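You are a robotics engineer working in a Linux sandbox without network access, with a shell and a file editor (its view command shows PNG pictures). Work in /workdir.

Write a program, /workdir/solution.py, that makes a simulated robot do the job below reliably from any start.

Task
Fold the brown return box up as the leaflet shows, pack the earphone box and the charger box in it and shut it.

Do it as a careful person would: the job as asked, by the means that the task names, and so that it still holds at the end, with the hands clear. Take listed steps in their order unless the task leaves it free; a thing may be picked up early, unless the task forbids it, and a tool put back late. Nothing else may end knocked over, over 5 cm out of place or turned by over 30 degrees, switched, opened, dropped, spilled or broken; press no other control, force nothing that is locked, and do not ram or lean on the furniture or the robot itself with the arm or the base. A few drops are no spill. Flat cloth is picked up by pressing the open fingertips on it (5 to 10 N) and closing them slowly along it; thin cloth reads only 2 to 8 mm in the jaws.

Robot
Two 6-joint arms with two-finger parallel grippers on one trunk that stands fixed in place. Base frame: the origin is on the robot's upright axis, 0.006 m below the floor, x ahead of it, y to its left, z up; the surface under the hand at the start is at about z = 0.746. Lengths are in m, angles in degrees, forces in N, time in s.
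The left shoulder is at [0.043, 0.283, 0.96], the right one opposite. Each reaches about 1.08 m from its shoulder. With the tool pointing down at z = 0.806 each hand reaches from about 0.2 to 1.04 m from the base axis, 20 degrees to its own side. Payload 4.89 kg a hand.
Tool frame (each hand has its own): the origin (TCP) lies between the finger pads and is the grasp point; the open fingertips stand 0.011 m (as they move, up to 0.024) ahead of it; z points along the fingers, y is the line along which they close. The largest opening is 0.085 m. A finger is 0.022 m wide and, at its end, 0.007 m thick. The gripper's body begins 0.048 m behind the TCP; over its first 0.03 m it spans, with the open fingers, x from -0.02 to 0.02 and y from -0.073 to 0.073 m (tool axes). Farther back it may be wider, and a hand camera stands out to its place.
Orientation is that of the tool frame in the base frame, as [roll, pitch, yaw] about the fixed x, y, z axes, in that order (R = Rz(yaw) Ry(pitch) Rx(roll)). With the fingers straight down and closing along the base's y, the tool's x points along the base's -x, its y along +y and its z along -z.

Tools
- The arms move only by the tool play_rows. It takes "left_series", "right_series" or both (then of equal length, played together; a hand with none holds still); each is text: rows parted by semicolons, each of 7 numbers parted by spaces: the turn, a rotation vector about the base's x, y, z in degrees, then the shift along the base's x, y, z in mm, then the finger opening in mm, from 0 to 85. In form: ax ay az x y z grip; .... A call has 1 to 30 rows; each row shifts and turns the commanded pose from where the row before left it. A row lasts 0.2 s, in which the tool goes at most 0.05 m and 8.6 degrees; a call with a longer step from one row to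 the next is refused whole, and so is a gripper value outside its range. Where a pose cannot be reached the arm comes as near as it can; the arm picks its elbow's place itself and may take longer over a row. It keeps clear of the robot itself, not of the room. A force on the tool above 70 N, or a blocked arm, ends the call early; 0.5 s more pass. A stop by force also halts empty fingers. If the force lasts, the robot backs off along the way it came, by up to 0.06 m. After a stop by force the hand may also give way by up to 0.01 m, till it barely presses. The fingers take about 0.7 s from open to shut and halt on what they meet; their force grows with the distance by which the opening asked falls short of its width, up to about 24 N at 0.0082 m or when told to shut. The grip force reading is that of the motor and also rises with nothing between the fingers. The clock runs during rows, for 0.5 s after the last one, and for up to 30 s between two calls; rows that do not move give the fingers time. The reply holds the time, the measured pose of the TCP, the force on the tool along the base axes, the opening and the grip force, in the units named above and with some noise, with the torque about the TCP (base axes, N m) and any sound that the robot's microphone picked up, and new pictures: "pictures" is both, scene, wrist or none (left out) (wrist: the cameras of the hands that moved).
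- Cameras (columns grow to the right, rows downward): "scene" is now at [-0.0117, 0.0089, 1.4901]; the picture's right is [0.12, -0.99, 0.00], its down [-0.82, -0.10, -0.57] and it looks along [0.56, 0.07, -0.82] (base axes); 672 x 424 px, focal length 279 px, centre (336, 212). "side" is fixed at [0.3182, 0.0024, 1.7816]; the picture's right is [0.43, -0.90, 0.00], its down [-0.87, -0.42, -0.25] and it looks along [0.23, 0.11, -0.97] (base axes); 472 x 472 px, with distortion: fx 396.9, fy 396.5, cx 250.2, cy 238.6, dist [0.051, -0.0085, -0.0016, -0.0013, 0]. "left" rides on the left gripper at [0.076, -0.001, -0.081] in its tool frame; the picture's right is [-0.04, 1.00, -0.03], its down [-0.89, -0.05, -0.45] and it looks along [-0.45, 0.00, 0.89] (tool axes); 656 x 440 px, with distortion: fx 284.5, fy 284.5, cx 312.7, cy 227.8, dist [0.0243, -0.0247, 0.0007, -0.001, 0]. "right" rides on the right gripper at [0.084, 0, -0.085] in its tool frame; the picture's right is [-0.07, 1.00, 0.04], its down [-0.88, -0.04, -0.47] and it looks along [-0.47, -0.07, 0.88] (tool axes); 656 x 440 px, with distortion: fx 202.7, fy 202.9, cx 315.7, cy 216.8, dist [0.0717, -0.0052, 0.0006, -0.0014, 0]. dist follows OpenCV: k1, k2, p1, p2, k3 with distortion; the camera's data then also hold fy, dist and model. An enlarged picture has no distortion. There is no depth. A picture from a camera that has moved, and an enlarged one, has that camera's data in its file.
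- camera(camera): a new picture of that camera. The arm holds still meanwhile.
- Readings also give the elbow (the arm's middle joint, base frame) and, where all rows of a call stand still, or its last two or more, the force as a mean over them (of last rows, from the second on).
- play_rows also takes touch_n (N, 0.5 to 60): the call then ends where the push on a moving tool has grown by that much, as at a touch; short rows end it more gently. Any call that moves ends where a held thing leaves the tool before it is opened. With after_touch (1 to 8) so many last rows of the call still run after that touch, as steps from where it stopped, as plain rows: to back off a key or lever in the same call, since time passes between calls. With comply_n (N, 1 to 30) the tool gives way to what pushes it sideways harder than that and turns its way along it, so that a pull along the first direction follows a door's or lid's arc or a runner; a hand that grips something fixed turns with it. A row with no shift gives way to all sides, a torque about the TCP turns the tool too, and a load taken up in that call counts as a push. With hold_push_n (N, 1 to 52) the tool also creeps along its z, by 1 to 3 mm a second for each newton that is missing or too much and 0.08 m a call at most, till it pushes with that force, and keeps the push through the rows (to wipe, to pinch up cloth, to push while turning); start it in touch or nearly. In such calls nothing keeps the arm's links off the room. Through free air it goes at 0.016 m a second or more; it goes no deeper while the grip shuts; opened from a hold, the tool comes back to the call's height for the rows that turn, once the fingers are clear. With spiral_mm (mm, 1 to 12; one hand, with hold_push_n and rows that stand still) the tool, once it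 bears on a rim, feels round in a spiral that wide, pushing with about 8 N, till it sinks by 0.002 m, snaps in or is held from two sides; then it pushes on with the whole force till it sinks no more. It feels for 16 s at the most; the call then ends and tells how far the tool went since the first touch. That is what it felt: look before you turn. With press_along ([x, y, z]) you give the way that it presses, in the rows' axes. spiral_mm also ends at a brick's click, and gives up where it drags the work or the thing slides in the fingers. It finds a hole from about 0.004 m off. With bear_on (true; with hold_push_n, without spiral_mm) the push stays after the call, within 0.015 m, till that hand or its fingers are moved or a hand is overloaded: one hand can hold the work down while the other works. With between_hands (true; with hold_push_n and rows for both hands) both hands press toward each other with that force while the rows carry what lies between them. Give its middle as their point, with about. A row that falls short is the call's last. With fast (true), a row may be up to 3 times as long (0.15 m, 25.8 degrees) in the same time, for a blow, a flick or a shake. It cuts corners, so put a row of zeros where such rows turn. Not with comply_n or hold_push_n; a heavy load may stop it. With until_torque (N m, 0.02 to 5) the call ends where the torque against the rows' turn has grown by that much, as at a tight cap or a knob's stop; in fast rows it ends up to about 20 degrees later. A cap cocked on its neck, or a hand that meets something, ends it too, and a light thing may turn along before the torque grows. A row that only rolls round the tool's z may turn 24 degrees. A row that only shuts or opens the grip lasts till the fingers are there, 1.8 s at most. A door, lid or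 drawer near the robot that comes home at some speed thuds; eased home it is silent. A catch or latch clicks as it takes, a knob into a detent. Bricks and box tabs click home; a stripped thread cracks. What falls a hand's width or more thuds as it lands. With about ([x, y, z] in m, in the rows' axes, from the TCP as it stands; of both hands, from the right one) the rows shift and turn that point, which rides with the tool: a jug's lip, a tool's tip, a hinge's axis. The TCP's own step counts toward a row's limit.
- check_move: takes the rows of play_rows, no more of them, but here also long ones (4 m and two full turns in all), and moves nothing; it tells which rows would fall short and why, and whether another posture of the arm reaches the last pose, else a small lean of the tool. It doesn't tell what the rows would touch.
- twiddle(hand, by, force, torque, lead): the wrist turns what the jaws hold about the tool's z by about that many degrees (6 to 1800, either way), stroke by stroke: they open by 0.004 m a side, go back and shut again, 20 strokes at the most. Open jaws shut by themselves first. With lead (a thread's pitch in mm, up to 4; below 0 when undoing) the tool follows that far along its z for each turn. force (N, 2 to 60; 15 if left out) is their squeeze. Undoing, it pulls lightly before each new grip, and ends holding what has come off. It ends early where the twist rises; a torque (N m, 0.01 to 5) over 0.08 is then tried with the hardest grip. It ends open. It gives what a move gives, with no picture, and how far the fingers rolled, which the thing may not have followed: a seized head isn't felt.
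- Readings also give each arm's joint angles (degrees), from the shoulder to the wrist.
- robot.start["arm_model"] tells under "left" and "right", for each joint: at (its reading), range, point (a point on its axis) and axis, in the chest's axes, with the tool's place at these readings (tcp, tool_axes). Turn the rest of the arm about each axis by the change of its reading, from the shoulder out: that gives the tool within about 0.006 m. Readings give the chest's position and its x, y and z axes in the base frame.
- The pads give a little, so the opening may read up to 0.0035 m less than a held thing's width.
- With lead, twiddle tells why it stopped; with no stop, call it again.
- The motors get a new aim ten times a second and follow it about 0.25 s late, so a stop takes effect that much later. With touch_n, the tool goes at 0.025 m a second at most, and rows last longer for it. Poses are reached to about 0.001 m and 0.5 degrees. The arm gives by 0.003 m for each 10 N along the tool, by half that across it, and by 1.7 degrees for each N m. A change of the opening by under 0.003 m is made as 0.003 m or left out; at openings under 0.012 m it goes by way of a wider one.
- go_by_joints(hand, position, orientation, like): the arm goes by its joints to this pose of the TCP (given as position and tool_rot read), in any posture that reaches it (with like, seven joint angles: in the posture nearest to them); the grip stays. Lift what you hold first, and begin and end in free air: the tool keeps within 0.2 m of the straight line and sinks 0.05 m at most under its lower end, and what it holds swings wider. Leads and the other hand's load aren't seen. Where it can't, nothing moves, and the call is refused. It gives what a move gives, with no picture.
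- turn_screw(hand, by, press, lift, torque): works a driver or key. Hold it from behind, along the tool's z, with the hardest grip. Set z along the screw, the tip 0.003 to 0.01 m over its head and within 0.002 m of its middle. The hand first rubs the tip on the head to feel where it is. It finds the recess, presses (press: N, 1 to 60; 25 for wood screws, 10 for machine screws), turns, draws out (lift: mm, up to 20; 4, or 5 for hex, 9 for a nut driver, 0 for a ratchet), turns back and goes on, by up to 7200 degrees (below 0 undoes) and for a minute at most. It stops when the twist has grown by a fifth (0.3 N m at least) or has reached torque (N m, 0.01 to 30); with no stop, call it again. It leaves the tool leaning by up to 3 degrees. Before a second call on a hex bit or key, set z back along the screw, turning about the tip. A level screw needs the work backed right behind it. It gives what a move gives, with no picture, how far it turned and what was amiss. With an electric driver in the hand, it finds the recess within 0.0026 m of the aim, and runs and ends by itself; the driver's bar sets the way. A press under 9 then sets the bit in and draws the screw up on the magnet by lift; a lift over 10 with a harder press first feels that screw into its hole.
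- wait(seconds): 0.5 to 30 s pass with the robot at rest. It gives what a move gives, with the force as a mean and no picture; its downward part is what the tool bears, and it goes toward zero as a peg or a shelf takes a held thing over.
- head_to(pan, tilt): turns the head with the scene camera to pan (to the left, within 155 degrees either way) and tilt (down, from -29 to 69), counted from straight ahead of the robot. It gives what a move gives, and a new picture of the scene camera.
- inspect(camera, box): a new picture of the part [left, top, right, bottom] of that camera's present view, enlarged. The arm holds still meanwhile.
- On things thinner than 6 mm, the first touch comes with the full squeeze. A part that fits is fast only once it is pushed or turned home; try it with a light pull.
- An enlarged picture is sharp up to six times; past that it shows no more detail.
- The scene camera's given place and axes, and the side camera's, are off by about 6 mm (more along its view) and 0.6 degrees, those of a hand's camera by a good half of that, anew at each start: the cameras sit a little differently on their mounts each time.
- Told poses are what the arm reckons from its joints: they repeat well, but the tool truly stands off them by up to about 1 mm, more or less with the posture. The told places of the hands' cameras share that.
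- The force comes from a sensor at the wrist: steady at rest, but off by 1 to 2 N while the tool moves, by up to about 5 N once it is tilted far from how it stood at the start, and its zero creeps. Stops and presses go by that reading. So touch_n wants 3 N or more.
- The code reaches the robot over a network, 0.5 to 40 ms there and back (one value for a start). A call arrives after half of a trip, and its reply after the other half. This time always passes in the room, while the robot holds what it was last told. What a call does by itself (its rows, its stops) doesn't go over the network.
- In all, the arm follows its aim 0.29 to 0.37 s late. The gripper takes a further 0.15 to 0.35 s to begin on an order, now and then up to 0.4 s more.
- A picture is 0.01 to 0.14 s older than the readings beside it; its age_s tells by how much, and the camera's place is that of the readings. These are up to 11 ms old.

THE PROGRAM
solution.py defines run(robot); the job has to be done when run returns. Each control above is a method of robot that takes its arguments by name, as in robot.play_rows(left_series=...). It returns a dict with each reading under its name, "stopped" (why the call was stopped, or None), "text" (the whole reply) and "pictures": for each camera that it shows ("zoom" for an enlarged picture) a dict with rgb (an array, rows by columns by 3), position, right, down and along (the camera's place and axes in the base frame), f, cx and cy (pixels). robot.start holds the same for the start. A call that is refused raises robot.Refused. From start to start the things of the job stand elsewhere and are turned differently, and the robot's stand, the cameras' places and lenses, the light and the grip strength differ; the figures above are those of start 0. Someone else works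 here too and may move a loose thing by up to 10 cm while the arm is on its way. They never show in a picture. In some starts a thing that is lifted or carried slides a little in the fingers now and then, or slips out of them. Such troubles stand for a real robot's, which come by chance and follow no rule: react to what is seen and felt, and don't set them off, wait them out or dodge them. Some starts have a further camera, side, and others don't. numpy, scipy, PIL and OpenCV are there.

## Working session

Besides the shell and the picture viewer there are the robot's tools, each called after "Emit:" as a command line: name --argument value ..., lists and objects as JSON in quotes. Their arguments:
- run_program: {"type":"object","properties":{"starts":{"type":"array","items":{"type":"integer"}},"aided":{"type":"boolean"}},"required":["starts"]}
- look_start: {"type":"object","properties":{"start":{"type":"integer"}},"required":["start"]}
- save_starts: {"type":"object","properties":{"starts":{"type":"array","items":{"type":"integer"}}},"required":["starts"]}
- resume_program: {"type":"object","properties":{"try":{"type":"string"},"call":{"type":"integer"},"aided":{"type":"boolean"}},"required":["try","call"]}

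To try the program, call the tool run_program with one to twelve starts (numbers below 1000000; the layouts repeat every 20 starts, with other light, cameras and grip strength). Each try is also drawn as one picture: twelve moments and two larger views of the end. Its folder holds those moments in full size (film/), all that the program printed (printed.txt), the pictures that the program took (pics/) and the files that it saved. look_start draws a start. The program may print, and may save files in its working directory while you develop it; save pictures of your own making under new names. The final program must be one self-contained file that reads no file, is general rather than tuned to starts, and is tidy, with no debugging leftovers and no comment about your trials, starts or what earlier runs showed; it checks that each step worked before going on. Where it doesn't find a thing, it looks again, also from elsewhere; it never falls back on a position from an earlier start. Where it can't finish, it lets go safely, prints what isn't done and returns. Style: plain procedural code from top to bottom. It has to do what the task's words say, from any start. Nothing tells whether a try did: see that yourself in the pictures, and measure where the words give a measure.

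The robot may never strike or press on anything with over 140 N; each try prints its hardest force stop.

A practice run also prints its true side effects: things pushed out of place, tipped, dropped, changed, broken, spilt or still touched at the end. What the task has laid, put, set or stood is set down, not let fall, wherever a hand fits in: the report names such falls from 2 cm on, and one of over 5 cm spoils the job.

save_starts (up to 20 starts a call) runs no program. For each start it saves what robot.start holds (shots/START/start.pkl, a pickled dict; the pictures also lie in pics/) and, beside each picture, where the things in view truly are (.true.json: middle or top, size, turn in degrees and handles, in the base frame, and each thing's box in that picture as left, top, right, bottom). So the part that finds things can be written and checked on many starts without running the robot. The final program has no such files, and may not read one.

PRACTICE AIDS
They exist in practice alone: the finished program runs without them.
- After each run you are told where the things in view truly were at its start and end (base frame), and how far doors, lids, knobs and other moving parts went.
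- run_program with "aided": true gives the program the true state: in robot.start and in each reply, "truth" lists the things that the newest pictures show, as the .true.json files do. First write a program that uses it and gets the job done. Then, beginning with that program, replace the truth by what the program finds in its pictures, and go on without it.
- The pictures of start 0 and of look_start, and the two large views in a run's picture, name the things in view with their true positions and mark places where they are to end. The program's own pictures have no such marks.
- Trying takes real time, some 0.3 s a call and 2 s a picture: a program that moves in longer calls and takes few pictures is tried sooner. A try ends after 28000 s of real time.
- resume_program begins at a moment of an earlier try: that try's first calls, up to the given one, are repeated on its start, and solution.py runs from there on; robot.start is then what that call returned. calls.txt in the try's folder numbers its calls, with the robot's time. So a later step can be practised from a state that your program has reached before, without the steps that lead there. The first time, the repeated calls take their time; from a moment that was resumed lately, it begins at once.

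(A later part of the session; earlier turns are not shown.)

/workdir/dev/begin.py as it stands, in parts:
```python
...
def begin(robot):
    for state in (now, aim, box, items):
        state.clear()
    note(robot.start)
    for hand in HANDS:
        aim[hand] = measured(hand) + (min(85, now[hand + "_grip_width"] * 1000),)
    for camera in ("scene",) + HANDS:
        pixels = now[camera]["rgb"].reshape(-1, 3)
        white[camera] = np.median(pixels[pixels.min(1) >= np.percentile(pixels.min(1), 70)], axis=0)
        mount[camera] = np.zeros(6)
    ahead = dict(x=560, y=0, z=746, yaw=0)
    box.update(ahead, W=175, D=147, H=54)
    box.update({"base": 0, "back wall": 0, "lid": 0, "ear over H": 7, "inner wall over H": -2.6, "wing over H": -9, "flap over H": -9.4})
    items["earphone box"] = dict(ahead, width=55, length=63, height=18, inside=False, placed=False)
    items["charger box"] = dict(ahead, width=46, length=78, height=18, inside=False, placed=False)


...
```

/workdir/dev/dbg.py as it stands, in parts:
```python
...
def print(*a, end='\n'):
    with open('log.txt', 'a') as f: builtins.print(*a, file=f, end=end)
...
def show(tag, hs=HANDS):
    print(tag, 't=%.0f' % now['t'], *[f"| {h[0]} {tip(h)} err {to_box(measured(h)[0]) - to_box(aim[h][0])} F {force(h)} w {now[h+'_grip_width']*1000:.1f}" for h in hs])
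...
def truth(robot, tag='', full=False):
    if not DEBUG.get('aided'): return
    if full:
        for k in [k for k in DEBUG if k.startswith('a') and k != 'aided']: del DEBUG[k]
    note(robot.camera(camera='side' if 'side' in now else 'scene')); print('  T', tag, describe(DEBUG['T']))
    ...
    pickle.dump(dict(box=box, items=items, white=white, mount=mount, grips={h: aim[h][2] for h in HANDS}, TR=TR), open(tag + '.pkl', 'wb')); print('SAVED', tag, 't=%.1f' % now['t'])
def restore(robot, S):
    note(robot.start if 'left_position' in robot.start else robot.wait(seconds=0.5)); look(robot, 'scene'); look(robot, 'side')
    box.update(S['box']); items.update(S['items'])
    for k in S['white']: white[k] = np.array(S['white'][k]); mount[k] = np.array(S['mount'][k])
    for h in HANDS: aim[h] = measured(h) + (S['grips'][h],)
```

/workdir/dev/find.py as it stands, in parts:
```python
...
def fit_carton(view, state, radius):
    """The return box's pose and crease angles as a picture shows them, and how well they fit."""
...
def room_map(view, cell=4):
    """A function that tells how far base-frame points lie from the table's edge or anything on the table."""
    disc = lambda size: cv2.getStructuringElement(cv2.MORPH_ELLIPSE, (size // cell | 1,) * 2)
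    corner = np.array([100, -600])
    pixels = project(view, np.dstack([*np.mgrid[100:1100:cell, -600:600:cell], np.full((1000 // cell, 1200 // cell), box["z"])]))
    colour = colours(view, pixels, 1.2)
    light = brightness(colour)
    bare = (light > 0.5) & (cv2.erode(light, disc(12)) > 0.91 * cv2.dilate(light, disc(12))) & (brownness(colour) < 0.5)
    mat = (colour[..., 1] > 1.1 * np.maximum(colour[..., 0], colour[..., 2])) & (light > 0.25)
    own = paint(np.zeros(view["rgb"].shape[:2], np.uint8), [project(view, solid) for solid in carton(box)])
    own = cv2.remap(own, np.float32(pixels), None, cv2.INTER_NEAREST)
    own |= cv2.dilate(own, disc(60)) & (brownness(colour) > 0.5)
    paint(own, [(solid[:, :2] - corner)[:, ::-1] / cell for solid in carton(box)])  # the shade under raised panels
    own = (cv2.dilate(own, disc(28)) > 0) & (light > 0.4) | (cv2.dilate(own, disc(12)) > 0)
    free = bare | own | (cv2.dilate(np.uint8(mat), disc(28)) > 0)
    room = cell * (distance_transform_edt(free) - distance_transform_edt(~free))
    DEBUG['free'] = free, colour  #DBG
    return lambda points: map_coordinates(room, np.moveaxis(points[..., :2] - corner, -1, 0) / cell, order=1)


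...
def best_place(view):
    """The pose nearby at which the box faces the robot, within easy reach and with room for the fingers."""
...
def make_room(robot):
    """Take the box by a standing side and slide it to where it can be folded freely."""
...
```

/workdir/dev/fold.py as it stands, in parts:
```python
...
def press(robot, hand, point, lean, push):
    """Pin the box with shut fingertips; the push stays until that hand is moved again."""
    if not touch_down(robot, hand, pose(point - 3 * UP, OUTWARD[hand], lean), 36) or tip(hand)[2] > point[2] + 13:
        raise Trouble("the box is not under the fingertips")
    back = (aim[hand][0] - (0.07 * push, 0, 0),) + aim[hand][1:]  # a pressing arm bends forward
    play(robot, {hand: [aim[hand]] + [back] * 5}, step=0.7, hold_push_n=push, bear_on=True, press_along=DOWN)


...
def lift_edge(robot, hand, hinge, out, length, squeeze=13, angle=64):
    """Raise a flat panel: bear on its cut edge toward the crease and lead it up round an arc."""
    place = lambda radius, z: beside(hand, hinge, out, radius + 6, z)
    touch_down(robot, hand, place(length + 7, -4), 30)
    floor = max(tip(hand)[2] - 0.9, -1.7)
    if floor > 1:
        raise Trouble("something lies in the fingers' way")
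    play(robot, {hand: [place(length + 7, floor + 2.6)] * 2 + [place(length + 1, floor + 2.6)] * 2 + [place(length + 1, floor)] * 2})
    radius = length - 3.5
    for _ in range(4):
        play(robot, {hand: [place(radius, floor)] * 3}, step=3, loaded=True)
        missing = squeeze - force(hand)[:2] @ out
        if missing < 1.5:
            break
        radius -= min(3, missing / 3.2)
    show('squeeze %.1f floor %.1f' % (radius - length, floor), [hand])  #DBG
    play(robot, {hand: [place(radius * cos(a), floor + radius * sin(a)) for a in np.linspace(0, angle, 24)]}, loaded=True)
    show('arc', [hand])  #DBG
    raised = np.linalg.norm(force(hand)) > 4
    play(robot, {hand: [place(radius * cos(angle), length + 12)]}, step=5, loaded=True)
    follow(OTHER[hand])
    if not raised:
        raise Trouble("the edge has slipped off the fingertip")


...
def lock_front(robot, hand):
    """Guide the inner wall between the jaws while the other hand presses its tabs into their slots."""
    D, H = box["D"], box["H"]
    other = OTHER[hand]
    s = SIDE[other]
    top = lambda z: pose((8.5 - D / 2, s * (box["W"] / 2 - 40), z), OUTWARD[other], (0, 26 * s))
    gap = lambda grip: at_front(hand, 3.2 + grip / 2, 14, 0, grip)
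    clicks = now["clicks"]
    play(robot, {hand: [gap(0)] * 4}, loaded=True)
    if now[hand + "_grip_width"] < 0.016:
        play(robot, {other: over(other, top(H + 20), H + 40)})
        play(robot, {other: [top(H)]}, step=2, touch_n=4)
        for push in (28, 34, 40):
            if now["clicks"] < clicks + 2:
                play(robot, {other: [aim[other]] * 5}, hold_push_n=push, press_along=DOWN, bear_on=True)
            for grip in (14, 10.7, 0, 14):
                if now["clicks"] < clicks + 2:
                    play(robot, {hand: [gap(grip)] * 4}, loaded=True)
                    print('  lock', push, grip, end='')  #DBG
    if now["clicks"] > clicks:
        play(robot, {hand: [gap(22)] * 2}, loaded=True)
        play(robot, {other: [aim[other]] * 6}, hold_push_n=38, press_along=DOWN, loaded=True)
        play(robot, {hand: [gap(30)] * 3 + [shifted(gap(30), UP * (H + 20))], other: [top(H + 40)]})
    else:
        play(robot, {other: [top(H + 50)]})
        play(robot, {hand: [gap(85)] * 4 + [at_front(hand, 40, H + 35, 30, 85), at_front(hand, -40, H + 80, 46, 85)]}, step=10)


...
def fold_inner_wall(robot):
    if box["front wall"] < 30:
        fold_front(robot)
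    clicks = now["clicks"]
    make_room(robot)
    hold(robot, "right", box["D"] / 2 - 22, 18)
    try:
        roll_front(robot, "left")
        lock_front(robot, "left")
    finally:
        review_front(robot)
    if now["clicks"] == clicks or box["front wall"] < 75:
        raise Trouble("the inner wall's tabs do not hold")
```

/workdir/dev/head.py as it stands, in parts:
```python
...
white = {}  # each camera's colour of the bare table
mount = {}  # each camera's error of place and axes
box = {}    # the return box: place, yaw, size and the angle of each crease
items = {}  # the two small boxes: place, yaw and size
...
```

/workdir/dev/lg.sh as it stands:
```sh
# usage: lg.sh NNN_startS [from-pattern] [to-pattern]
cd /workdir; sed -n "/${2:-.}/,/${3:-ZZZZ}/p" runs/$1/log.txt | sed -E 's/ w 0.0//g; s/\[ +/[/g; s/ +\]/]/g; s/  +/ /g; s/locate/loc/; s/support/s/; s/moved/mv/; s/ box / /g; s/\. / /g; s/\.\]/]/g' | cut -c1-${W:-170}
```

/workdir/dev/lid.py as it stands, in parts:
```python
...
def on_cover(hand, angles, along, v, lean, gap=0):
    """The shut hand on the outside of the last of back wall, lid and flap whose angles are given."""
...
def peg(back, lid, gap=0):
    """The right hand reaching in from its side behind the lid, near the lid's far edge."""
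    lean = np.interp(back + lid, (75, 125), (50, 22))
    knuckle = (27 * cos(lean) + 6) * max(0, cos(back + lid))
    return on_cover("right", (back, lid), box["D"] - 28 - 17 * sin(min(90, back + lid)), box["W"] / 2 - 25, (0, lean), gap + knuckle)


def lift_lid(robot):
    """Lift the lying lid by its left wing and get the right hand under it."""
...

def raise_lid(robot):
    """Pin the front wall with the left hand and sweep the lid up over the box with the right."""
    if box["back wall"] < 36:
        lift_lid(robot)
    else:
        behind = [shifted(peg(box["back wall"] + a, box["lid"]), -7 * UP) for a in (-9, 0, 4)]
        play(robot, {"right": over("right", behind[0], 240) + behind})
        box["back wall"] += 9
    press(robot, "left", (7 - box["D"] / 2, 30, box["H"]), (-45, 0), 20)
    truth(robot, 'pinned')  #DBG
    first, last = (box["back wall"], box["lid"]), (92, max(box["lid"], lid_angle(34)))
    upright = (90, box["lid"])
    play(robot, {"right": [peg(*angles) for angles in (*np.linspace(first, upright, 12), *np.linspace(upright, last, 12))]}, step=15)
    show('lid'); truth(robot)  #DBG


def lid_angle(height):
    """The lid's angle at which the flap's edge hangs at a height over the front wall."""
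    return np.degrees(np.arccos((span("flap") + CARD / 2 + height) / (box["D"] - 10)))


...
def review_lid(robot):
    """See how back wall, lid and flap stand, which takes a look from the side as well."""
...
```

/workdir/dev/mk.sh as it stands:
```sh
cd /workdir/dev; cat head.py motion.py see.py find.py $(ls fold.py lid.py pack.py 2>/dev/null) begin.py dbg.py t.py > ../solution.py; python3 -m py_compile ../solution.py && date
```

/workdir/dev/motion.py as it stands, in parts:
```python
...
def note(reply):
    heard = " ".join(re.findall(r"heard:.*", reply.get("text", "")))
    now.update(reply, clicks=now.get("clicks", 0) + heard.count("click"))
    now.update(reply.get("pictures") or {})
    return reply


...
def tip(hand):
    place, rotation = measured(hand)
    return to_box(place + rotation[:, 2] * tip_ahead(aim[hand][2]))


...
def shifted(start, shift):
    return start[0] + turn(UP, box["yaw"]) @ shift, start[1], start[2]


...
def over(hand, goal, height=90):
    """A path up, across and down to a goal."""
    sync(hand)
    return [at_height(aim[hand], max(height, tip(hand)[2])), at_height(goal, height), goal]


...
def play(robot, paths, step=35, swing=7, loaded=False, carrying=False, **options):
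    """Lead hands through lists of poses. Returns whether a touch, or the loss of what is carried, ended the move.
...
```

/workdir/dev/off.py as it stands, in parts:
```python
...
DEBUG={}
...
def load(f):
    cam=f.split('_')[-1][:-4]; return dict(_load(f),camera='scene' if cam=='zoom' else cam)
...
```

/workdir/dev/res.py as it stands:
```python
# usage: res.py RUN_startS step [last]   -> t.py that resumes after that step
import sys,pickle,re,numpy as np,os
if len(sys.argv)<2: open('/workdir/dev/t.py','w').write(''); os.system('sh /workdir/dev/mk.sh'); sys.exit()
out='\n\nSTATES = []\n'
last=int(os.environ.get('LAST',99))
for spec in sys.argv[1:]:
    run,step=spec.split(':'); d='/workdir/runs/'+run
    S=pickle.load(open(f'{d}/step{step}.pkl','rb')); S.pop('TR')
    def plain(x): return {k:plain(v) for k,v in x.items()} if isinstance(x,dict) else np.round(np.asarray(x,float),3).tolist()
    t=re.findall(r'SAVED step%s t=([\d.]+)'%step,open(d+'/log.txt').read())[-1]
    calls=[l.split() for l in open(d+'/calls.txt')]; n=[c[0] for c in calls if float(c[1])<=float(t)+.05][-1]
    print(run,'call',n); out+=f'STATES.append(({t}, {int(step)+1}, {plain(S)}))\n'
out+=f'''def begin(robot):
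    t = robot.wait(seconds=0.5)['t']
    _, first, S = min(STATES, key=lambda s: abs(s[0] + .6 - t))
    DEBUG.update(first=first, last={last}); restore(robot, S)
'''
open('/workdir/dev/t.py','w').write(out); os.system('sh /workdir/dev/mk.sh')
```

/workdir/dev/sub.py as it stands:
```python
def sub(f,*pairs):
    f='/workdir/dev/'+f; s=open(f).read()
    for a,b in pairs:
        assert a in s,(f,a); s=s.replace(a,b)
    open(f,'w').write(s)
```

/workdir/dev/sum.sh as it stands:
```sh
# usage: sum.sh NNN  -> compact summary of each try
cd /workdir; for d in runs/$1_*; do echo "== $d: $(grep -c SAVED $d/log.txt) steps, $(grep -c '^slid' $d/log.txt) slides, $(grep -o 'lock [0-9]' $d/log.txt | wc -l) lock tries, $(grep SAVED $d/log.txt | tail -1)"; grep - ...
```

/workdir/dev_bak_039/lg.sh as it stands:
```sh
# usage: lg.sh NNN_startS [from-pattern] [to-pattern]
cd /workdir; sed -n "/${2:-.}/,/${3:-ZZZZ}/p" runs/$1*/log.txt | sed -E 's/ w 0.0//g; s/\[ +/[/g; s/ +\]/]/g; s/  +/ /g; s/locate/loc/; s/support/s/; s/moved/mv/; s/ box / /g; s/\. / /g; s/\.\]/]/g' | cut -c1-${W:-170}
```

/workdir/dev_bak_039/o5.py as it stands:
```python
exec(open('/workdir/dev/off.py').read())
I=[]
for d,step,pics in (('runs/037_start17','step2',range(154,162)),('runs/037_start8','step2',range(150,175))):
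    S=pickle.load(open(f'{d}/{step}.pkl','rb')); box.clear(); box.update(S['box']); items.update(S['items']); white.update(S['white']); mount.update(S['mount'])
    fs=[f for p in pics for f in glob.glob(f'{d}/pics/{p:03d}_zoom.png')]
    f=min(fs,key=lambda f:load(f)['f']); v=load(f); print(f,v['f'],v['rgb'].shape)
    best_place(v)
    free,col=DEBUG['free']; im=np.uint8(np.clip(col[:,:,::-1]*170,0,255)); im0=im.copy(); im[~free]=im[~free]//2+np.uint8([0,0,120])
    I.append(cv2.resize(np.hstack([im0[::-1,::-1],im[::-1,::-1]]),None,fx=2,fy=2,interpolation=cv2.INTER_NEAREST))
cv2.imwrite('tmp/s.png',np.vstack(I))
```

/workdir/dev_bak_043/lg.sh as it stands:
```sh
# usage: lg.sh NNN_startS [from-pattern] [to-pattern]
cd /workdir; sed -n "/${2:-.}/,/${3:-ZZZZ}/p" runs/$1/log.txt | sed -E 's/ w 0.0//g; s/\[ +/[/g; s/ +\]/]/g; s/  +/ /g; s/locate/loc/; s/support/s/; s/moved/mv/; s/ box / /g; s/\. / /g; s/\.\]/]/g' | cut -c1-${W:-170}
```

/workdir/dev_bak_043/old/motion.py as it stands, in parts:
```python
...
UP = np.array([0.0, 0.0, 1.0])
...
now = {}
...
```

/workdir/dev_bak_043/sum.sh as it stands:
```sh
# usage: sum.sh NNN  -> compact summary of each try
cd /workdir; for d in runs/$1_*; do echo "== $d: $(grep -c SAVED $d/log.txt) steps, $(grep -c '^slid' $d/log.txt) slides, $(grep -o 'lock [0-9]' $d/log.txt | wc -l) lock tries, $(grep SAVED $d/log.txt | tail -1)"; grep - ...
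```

```bash
cd /workdir && cp -r dev dev_bak_045; sh dev/sum.sh 045 8; python3 - <<'E'
import cv2,glob,numpy as np
ims=[]
for d in sorted(glob.glob('runs/045_*')):
    f=sorted(glob.glob(d+'/pics/*zoom*.png'))[-1]
    im=cv2.imread(f); ims.append(cv2.resize(im,(300,int(300*im.shape[0]/im.shape[1])))[-280:])
    ims[-1]=cv2.resize(ims[-1],(300,280))
cv2.imwrite('tmp/ends.png',np.vstack([np.hstack(ims[i:i+4]) for i in (0,4)]))
E
```

```text
== runs/045_start40: 9 steps, 8 slides, 0 lock tries, SAVED step8 t=957.2
156:  side 0.89  bw=88 l=92 ls=89 rs=90 fw=86 iw=90 lw=105 rw=104 f=88
== runs/045_start42: 9 steps, 5 slides, 12 lock tries, SAVED step8 t=994.6
TROUBLE the inner wall's tabs do not hold
158:  side 0.77  bw=87 l=93 ls=89 rs=90 fw=86 iw=90 lw=104 rw=104 f=88
== runs/045_start45: 9 steps, 2 slides, 1 lock tries, SAVED step8 t=878.8
134:  side 0.97  bw=86 l=92 ls=89 rs=89 fw=87 iw=90 lw=104 rw=103 f=88
== runs/045_start46: 9 steps, 4 slides, 1 lock tries, SAVED step8 t=924.0
144:  side 0.70  bw=87 l=92 ls=89 rs=90 fw=85 iw=90 lw=104 rw=105 f=88
== runs/045_start48: 9 steps, 2 slides, 1 lock tries, SAVED step8 t=901.0
137:  side 1.00  bw=87 l=92 ls=89 rs=90 fw=87 iw=90 lw=104 rw=106 f=88
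== runs/045_start49: 9 steps, 2 slides, 1 lock tries, SAVED step8 t=934.5
TROUBLE the inner wall's tabs do not hold
146:  side 0.99  bw=86 l=92 ls=89 rs=90 fw=87 iw=90 lw=101 rw=100 f=88
== runs/045_start56: 9 steps, 7 slides, 0 lock tries, SAVED step8 t=1106.3
TROUBLE the edge has slipped off the fingertip
TROUBLE the edge has slipped off the fingertip
TROUBLE the inner wall's tabs do not hold
181:  side 0.99  bw=87 l=91 ls=90 rs=90 fw=87 iw=90 lw=104 rw=105 f=88
== runs/045_start58: 9 steps, 1 slides, 1 lock tries, SAVED step8 t=924.0
TROUBLE the inner wall's tabs do not hold
142:  side 0.90  bw=86 l=93 ls=89 rs=90 fw=86 iw=90 lw=103 rw=108 f=88
```

View /workdir/tmp/ends.png

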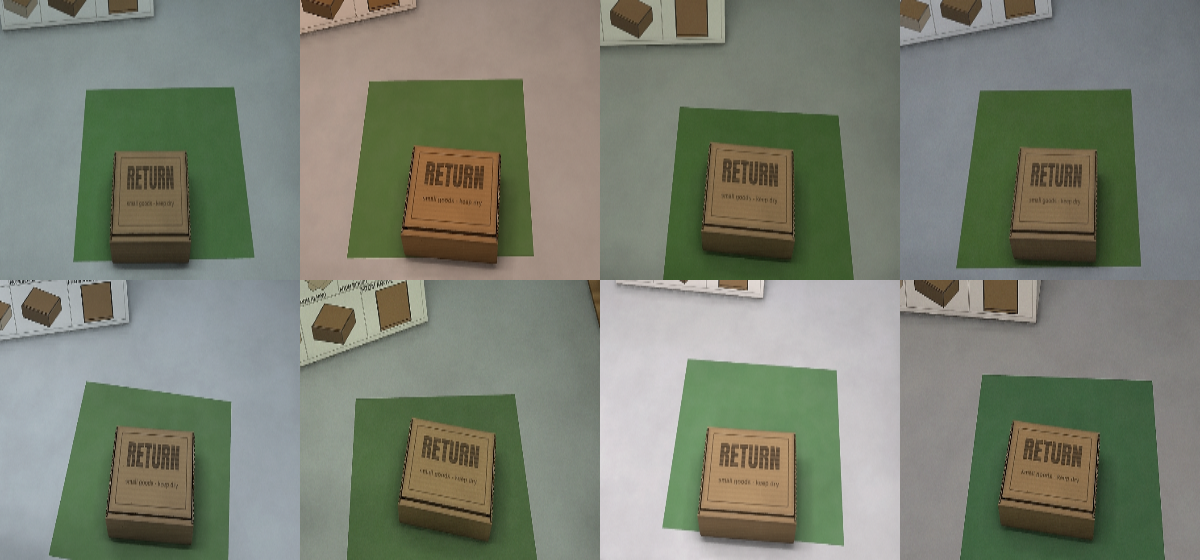

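```bash
cd /workdir && W=200 sh dev/lg.sh 045_start56 "SAVED step0" | grep -E "squeeze|^arc|TROUBLE|^room|SAVED"; echo; W=200 sh dev/lg.sh 045_start42 "SAVED step3" "SAVED step4" | grep -E "rolled|lock|TROUBLE|heard" | cut -c1-120; grep -h -E "^room|SAVED" runs/045_start40/log.txt; grep -h "^rolled" runs/045*/log.txt | sed 's/| r.*//'
```

```text
SAVED step0 t=56.0
squeeze -6.5 floor -1.2 t=86 | l [0.7 155.8 -0.4] err [0.7 4.9 0.8] F [0.7 11.9 1.2]
arc t=91 | l [0.6 126.9 47.1] err [0.6 3.5 4.2] F [-1.3 9.2 10]
room: cost 98 at 575 -29 -25 -> 27 at 510 -10 0
room: cost 49 at 509 -9 0 -> 6 at 530 0 0
squeeze -6.7 floor -1.7 t=178 | r [0.9 -154.9 -1] err [0.9 -4.4 0.7] F [-0.4 -13.3 4.2]
arc t=183 | r [0.9 -126.8 46.2] err [0.9 -3.7 4] F [-0.7 -11.4 11.4]
SAVED step1 t=214.4
SAVED step2 t=349.5
room: cost 31 at 530 2 0 -> 13 at 550 0 -4
room: cost 38 at 550 0 -4 -> 18 at 550 60 -4
squeeze -3.5 floor -1.7 t=402 | l [-197.7 1 -1.5] err [-5.7 1 0.2] F [-16.6 0.7 5.9]
arc t=408 | l [-162.5 1 42.9] err [-0.1 0.9 -0.5] F [-0.4 -0.8 -0.7]
TROUBLE the edge has slipped off the fingertip
room: cost 18 at 550 59 -4 -> 17 at 550 70 0
squeeze -3.5 floor -1.7 t=444 | l [-197.6 0.3 -1.6] err [-5.8 0.1 0.1] F [-15.7 -1.1 6.1]
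arc t=450 | l [-162.9 0.2 42.6] err [-0.8 0.1 -0.8] F [-0.6 -1 -0.1]
TROUBLE the edge has slipped off the fingertip
room: cost 18 at 550 58 -4 -> 17 at 550 70 0
squeeze -5.2 floor -1.7 t=488 | l [-193.5 0.2 -0.5] err [-3.5 0.1 1.2] F [-13.1 -0.1 7.9]
arc t=494 | l [-164.4 -0.1 45.6] err [-2.7 -0.2 3.7] F [-12 0 14.3]
SAVED step3 t=530.8
room: cost 20 at 553 58 -4 -> 4 at 520 20 0
room: cost 721 at 519 20 0 -> 10 at 540 -10 0
TROUBLE the inner wall's tabs do not hold
room: cost 9 at 539 -10 0 -> 4 at 520 0 0
SAVED step4 t=676.0
room: cost 202 at 538 -10 0 -> 7 at 490 -10 -4
room: cost 7 at 490 -11 -4 -> 7 at 490 -10 -4
SAVED step5 t=748.0
room: cost 6 at 489 -11 -4 -> 0 at 480 -10 0
squeeze -4.6 floor -1.3 t=774 | l [212.5 143.5 -0.3] err [-0.1 3.9 1] F [-2.4 12.4 3.4]
arc t=780 | l [212.5 119.3 40.2] err [-0.1 3.5 3.5] F [-3.3 9.4 9.6]
squeeze -6.1 floor -1.7 t=839 | r [212.5 -142.8 -1.1] err [-0 -4.6 0.6] F [-1.2 -12.1 4.2]
arc t=845 | r [212.5 -119 39] err [-0 -3.9 4] F [-2.9 -10.2 10.2]
squeeze -4.8 floor -1.7 t=902 | r [320.8 -40.1 -0.8] err [3.6 -0.3 0.9] F [11.8 1.9 2.8]
arc t=907 | r [295 -40.1 40.8] err [2.1 -0.3 3.8] F [7.5 -1.5 7.4]
SAVED step6 t=939.2
room: cost 7 at 489 -11 -4 -> 7 at 490 -10 -4
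room: cost 17 at 490 -11 -4 -> 9 at 490 -10 0
SAVED step7 t=1018.1
room: cost 7 at 490 -11 -4 -> 7 at 490 -20 -4
SAVED step8 t=1106.3

rolled t=465 | l [-64.8 29.8 15.4] err [3.1 -0.2 1.4] F [6.1 0.5 2.1] w 18.0 | r [51.4 17.7 6.7] err [2.6 0.3 -0.7] F [-
TROUBLE the inner wall's tabs do not hold
 TEXT t=522 heard: click, click
rolled t=535 | l [-68.5 29.7 14.3] err [0 -0.4 0.3] F [0.1 -0.3 0] w 11.2 | r [51.8 17.2 6.8] err [2.1 0.1 -0.7] F [-0.9
 lock 28 14 lock 28 10.7 lock 28 0 lock 28 14 lock 34 14 lock 34 10.7 lock 34 0 lock 34 14 lock 40 14 lock 40 10.7 lock 
SAVED step0 t=54.7
room: cost 572 at 497 2 33 -> 23 at 520 -20 12
room: cost 65 at 519 -20 12 -> 27 at 540 -20 0
SAVED step1 t=212.7
SAVED step2 t=348.7
room: cost 42 at 539 -18 0 -> 26 at 560 -20 -8
room: cost 51 at 560 -20 -8 -> 27 at 500 -10 0
SAVED step3 t=447.2
room: cost 71 at 501 -10 0 -> 1 at 490 10 0
room: cost 218 at 489 9 0 -> 4 at 510 0 0
SAVED step4 t=532.8
room: cost 90 at 510 -1 0 -> 4 at 480 0 0
room: cost 4 at 480 0 0 -> 4 at 480 0 0
SAVED step5 t=604.1
room: cost 90 at 477 0 0 -> 4 at 480 10 0
room: cost 4 at 479 10 0 -> 4 at 480 0 0
SAVED step6 t=803.2
room: cost 4 at 479 10 0 -> 4 at 480 0 0
room: cost 4 at 479 10 0 -> 4 at 480 10 0
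SAVED step7 t=870.5
room: cost 4 at 479 9 0 -> 4 at 480 0 0
SAVED step8 t=957.2
rolled t=512 | l [-67.7  29.8  14.7] err [ 2.9 -0.3  0.7] F [4.7 2.  2.8] w 14.8 
rolled t=465 | l [-64.8  29.8  15.4] err [ 3.1 -0.2  1.4] F [6.1 0.5 2.1] w 18.0 
rolled t=535 | l [-68.5  29.7  14.3] err [ 0.  -0.4  0.3] F [ 0.1 -0.3  0. ] w 11.2 
rolled t=454 | l [-66.3  29.6  14.8] err [ 1.9 -0.4  0.8] F [ 7.9 -0.6  1.4] w 16.8 
rolled t=476 | l [-67.9  29.8  15.6] err [ 1.7 -0.3  1.6] F [ 2.2 -0.1  3.1] w 15.2 
rolled t=452 | l [-74.3  29.9  14.3] err [0. 0. 0.] F [2.4 0.1 1.5] w 12.0 
rolled t=455 | l [-62.3  29.8  15.1] err [ 3.5 -0.1  1.1] F [ 8.3 -1.2  2.1] w 20.8 
rolled t=513 | l [-63.4  30.   15.7] err [ 2.6 -0.   1.7] F [4.1 0.6 4.3] w 17.6 
rolled t=597 | l [-65.5  30.   14.2] err [3.7 0.1 0.2] F [11.8 -1.4  1.1] w 20.1 
rolled t=655 | l [-67.3  29.9  14.1] err [ 2.3 -0.1  0.1] F [ 5.1 -0.1  1.9] w 16.5 
rolled t=448 | l [-58.2  29.6  17.9] err [ 3.7 -0.4  3.9] F [ 5.3 -1.4  4.6] w 19.2 
rolled t=502 | l [-59.9  29.9  13.9] err [ 2.3 -0.1 -0.1] F [6.1 0.7 0.4] w 16.8 
```

```bash
cd /workdir && cat dev/o5.py dev/off.py; awk '$2>530 && $2<560' runs/045_start56/calls.txt | grep -v play | head -20
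```

```text
exec(open('/workdir/dev/off.py').read())
I=[]
for spec in sys.argv[1:]:
    d,step,k=spec.split(':'); d='runs/'+d
    S=pickle.load(open(f'{d}/step{step}.pkl','rb')); box.clear(); box.update(S['box']); items.update(S['items']); white.update(S['white']); mount.update(S['mount'])
    f=[f for f in sorted(glob.glob(f'{d}/pics/*_zoom.png')) if 620<json.load(open(f[:-3]+'json'))['f']<690][int(k)]; v=load(f); print(f)
    best_place(v)
    free,col=DEBUG['free']; im=np.uint8(np.clip(col[:,:,::-1]*170,0,255)); im0=im.copy(); im[~free]=im[~free]//2+np.uint8([0,0,120])
    I.append(cv2.resize(im[::-1,::-1][30:225],None,fx=2,fy=2,interpolation=cv2.INTER_NEAREST))
cv2.imwrite('tmp/s.png',np.hstack(I))
import sys,json,pickle,glob,time; sys.path.insert(0,'/workdir/dev')
from ortho import load as _load
for _f in ('head','motion','see','find'): exec(open(f'/workdir/dev/{_f}.py').read())
DEBUG={}
np.set_printoptions(suppress=True, precision=1, linewidth=200)
def load(f):
    cam=f.split('_')[-1][:-4]; return dict(_load(f),camera='scene' if cam=='zoom' else cam)
def setup(d):
    for cam in ('scene','left','right'):
        px=load(f'{d}/pics/000_{cam}.png')['rgb'].reshape(-1,3); m=px.min(1); white[cam]=np.median(px[m>=np.percentile(m,70)],0); mount[cam]=np.zeros(6)
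def draw(view,solids,tone=None):
    im=cv2.resize(view['rgb'][:,:,::-1],None,fx=2,fy=2,interpolation=cv2.INTER_CUBIC)
    for s in solids: cv2.polylines(im,[cv2.convexHull(np.int32((project(view,s)*2+.5)*16))],True,(255,0,255),1,cv2.LINE_AA,4)
    if tone:
        for p in edges(view,solids,tone,4)[2]: cv2.circle(im,tuple(np.int32((p*2+.5)*16)),20,(0,255,255),-1,cv2.LINE_AA,4)
    return im
def r1(d): return {k:round(float(v),1) for k,v in d.items()}
211 530.8 s inspect
212 532.9 s inspect
213 533.1 s inspect
214 533.3 s inspect
215 533.4 s inspect
220 546.9 s inspect
221 547.2 s inspect
222 547.4 s inspect
223 547.5 s inspect
228 559.5 s inspect
```

```bash
cd /workdir && cat > dev/o5.py <<'E'
# usage: o5.py RUN:step:k ...  (state of that step, k-th room picture; the pose is refitted)
exec(open('/workdir/dev/off.py').read())
I=[]
for spec in sys.argv[1:]:
    d,step,k=spec.split(':'); d='runs/'+d
    S=pickle.load(open(f'{d}/step{step}.pkl','rb')); box.clear(); box.update(S['box']); items.update(S['items']); white.update(S['white']); mount.update(S['mount'])
    Z=sorted(glob.glob(f'{d}/pics/*_zoom.png')); F=[round(json.load(open(f[:-3]+'json'))['f']) for f in Z]
    f0=min(x for x in set(F) if F.count(x)>=6)
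    f=[z for z,x in zip(Z,F) if x==f0][int(k)]; v=load(f); print(f)
    box.update(fit_carton(v,dict(box),120)[1])
    best_place(v)
    free,col=DEBUG['free']; im=np.uint8(np.clip(col[:,:,::-1]*170,0,255)); im0=im.copy(); im[~free]=im[~free]//2+np.uint8([0,0,120])
    I.append(np.vstack([cv2.resize(x[::-1,::-1][40:215,70:230],None,fx=2.4,fy=2.4,interpolation=cv2.INTER_NEAREST) for x in (im0,im)]))
cv2.imwrite('tmp/s.png',np.hstack(I))
E
python3 dev/o5.py 045_start56:3:7 045_start40:3:5 045_start40:2:3 045_start40:5:8
```

```text
runs/045_start56/pics/264_zoom.png
0.95/1.00 room: cost 704 at 518 20 0 -> 10 at 540 -10 0
runs/045_start40/pics/224_zoom.png
0.97/1.00 room: cost 55 at 490 10 0 -> 1 at 490 20 0
runs/045_start40/pics/176_zoom.png
0.97/1.00 room: cost 52 at 560 -20 -8 -> 27 at 500 -10 0
runs/045_start40/pics/290_zoom.png
0.97/1.00 room: cost 82 at 477 0 0 -> 4 at 480 10 0
```

View /workdir/tmp/s.png

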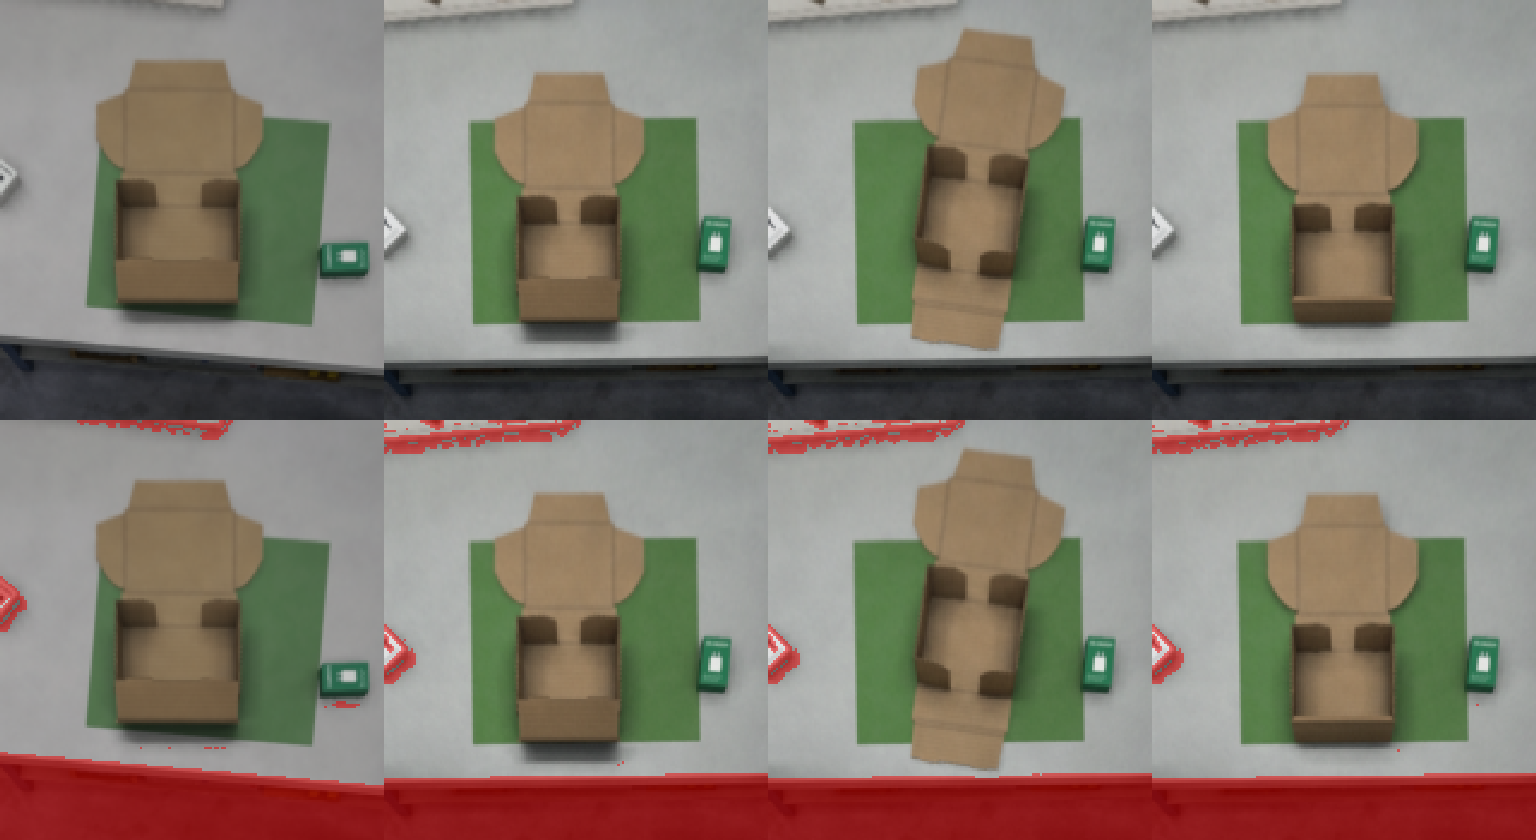

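```bash
cd /workdir && python3 - <<'E'
import sys; sys.path.insert(0,'dev')
from sub import sub
sub('find.py',
('''    free = bare | own | (cv2.dilate(np.uint8(mat), disc(28)) > 0)
''','''    free = cv2.morphologyEx(bare | own | cv2.dilate(np.uint8(mat), disc(28)), cv2.MORPH_CLOSE, disc(12)) > 0
'''))
sub('motion.py',
('clicks=now.get("clicks", 0) + heard','clicks=now["clicks"] + heard'))
sub('begin.py',
('''    note(robot.start)
''','''    now.update(clicks=0, slips=0)
    note(robot.start)
'''))
sub('dbg.py',('def restore(robot, S):\n','def restore(robot, S):\n    now.update(clicks=0, slips=0)\n'))
sub('fold.py',
('''    floor = max(tip(hand)[2] - 0.9, -1.7)
''','''    lowest = (-1.7, 0.3, -0.7)[now["slips"] % 3]  # a fingertip that is too low catches on the rim of the mat or table
    floor = max(tip(hand)[2] - 0.9, lowest)
'''),
('''    if not raised:
''','''    now["slips"] = 0 if raised else now["slips"] + 1
    if not raised:
'''),
('''    clicks = now["clicks"]
    play(robot, {hand: [gap(0)] * 4}''','''    play(robot, {hand: [gap(0)] * 4}'''),
('now["clicks"] < clicks + 2','now["clicks"] < 2'),
('if now["clicks"] > clicks:','if now["clicks"]:'),
('''    clicks = now["clicks"]
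    make_room(robot)
''','''    now["clicks"] = 0
    make_room(robot)
'''),
('if now["clicks"] == clicks or','if not now["clicks"] or'))
s=open('dev/lid.py').read()
a=s.index('def raise_lid'); b=s.index('def lid_angle')
s=s[:a]+'''def pin_front(robot):
    press(robot, "left", (7 - box["D"] / 2, 30, box["H"]), (-45, 0), 20)
    truth(robot, 'pinned')  #DBG


def raise_lid(robot):
    """Sweep the straight lid up over the box with the right hand."""
    if box["back wall"] < 36:
        lift_lid(robot)
    else:
        behind = [shifted(peg(box["back wall"] + a, box["lid"]), -7 * UP) for a in (-9, 0, 4)]
        play(robot, {"right": over("right", behind[0], 240) + behind})
        box["back wall"] += 9
    pin_front(robot)
    first, upright, last = (box["back wall"], box["lid"]), (90, box["lid"]), (92, lid_angle(34))
    play(robot, {"right": [peg(*angles) for angles in (*np.linspace(first, upright, 12), *np.linspace(upright, last, 12))]}, step=15)
    show('lid'); truth(robot)  #DBG


def raise_bent_lid(robot):
    """A lid that is already bent would drive its wings onto the ears: stand the back wall up, then stroke along the lid."""
    v = box["W"] / 2 - 25
    rear = lambda gap: on_cover("right", (90,), box["H"] - 24, v, (0.6 * gap, 22), gap)
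    pin_front(robot)
    play(robot, {"right": over("right", rear(60), 240)})
    play(robot, {"right": [rear(gap) for gap in (45, 30, 15, 0, -1, -1)]}, step=5)
    show('rear'); truth(robot)  #DBG
    play(robot, {"right": [shifted(rear(-1), 22 * UP), on_cover("right", (90, lid_angle(14)), 8, v, (0, 22))]}, step=3, loaded=True)
    show('corner'); truth(robot)  #DBG
    play(robot, {"right": [peg(92, lid_angle(25))]}, step=6, loaded=True)
    show('lid'); truth(robot)  #DBG


'''+s[b:]
s=s.replace('''        raise_lid(robot)
        tuck_flap''','''        if box["lid"] < 20:
            raise_lid(robot)
        else:
            raise_bent_lid(robot)
        tuck_flap''')
open('dev/lid.py','w').write(s)
E
python3 dev/res.py 040_start3:8; cat >> dev/t.py <<'E'
    DEBUG['first'] = 8; box.setdefault('lid', 0)
    for it in items.values(): it.update(inside=True, placed=True)
    review_lid(robot)
E
sh dev/mk.sh
```

```text
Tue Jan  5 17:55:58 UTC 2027
040_start3 call 325
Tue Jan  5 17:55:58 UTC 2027
```

Emit:
resume_program --try "040_start3" --call 444 --aided true

```text
start 3: the program ran to its end; ended at 1552 s after 274 calls; force stops 0; side effects: none; picture: runs/046_start3/film.png
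truly, at the start (base frame, m): brown return box middle [0.443, -0.049, 0.746], turned -118.0 degrees; earphone box middle [0.479, 0.231, 0.753], turned 74.0 degrees; brown return box inside top [0.445, -0.05, 0.748], turned -118.0 degrees; charger box middle [0.388, -0.266, 0.754], turned 51.0 degrees; leaflet middle [0.869, 0.286, 0.878], turned -94.0 degrees; brown return box right lid wing middle [0.577, -0.245, 0.746], turned to 0.0 degrees (shut 90.0, open 0.0); brown return box right back ear middle [0.478, -0.205, 0.746], turned to 0.0 degrees (shut 90.0, open 0.0); brown return box lid middle [0.626, -0.147, 0.746], turned to 0.0 degrees (shut 90.0, open 0.0); brown return box left side middle [0.501, 0.058, 0.746], turned to -0.0 degrees (shut 90.0, open 0.0); brown return box lid flap middle [0.711, -0.192, 0.746], turned to 0.0 degrees (shut 90.0, open 0.0); brown return box left back ear middle [0.592, 0.009, 0.746], turned to 0.0 degrees (shut 90.0, open 0.0); brown return box back wall middle [0.537, -0.099, 0.746], turned to -0.0 degrees (shut 90.0, open 0.0); brown return box left front ear middle [0.407, 0.108, 0.746], turned to -0.0 degrees (shut 90.0, open 0.0); brown return box right side middle [0.386, -0.156, 0.746], turned to -0.0 degrees (shut 90.0, open 0.0); teal t-shirt middle [0.596, -0.601, 0.785], its own corners (two of the hem, then the upper outer ends) [[0.585, -0.567, 0.75], [0.57, -0.59, 0.75], [0.611, -0.675, 0.75], [0.532, -0.499, 0.75]], the middle of its top edge [0.627, -0.548, 0.752], 19% lying open; brown return box left lid wing middle [0.681, -0.051, 0.746], turned to 0.0 degrees (shut 90.0, open 0.0)
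truly, at the end (base frame, m): brown return box middle [0.459, -0.015, 0.746], turned -96.0 degrees; earphone box middle [0.454, 0.031, 0.756], turned 82.0 degrees; brown return box inside top [0.461, -0.015, 0.748], turned -96.0 degrees; charger box middle [0.441, -0.046, 0.757], turned 84.0 degrees; green plug middle [0.51, 0.534, 0.75], turned -113.0 degrees; green lead middle [0.405, 0.6, 0.747]; brown return box right lid wing middle [0.523, -0.109, 0.858], turned to 92.7 degrees (shut 90.0, open 0.0); green plug middle [0.544, 0.591, 0.75], turned -106.0 degrees; teal t-shirt middle [0.596, -0.601, 0.785], its own corners (two of the hem, then the upper outer ends) [[0.585, -0.567, 0.75], [0.57, -0.59, 0.75], [0.611, -0.675, 0.75], [0.532, -0.499, 0.75]], the middle of its top edge [0.627, -0.548, 0.752], 19% lying open; returns basket middle [0.591, -0.595, 0.767], turned -92.0 degrees; brown return box right side middle [0.45, -0.108, 0.774], turned to 89.3 degrees (shut 90.0, open 0.0); brown return box left lid wing middle [0.54, 0.067, 0.858], turned to 88.2 degrees (shut 90.0, open 0.0); brown return box lid flap middle [0.518, -0.02, 0.949], turned to 22.9 degrees (shut 90.0, open 0.0); brown return box left side middle [0.468, 0.078, 0.774], turned to 89.9 degrees (shut 90.0, open 0.0); brown return box right front ear middle [0.378, -0.069, 0.775], turned to 89.6 degrees (shut 90.0, open 0.0); black plug middle [0.524, 0.685, 0.749], turned -92.0 degrees
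truly, parts that move: brown return box right lid wing turns from 90 (shut) to 0 (open) degrees: 0 at the start, 0 to 94.1 on the way, 92.7 at the end; brown return box right back ear turns from 90 (shut) to 0 (open) degrees: 0 at the start, 0 to 90.1 on the way, 89.2 at the end; brown return box lid turns from 90 (shut) to 0 (open) degrees: 0 at the start, 0 to 91 on the way, 54.9 at the end; brown return box left side turns from 90 (shut) to 0 (open) degrees: -0 at the start, -0 to 90 on the way, 89.9 at the end; brown return box lid flap turns from 90 (shut) to 0 (open) degrees: 0 at the start, 0 to 49.9 on the way, 22.9 at the end; brown return box left back ear turns from 90 (shut) to 0 (open) degrees: 0 at the start, 0 to 89.5 on the way, 87.1 at the end; brown return box back wall turns from 90 (shut) to 0 (open) degrees: -0 at the start, -0 to 90.5 on the way, 50.6 at the end; brown return box left front ear turns from 90 (shut) to 0 (open) degrees: -0 at the start, -0 to -0 on the way, -0 at the end
```

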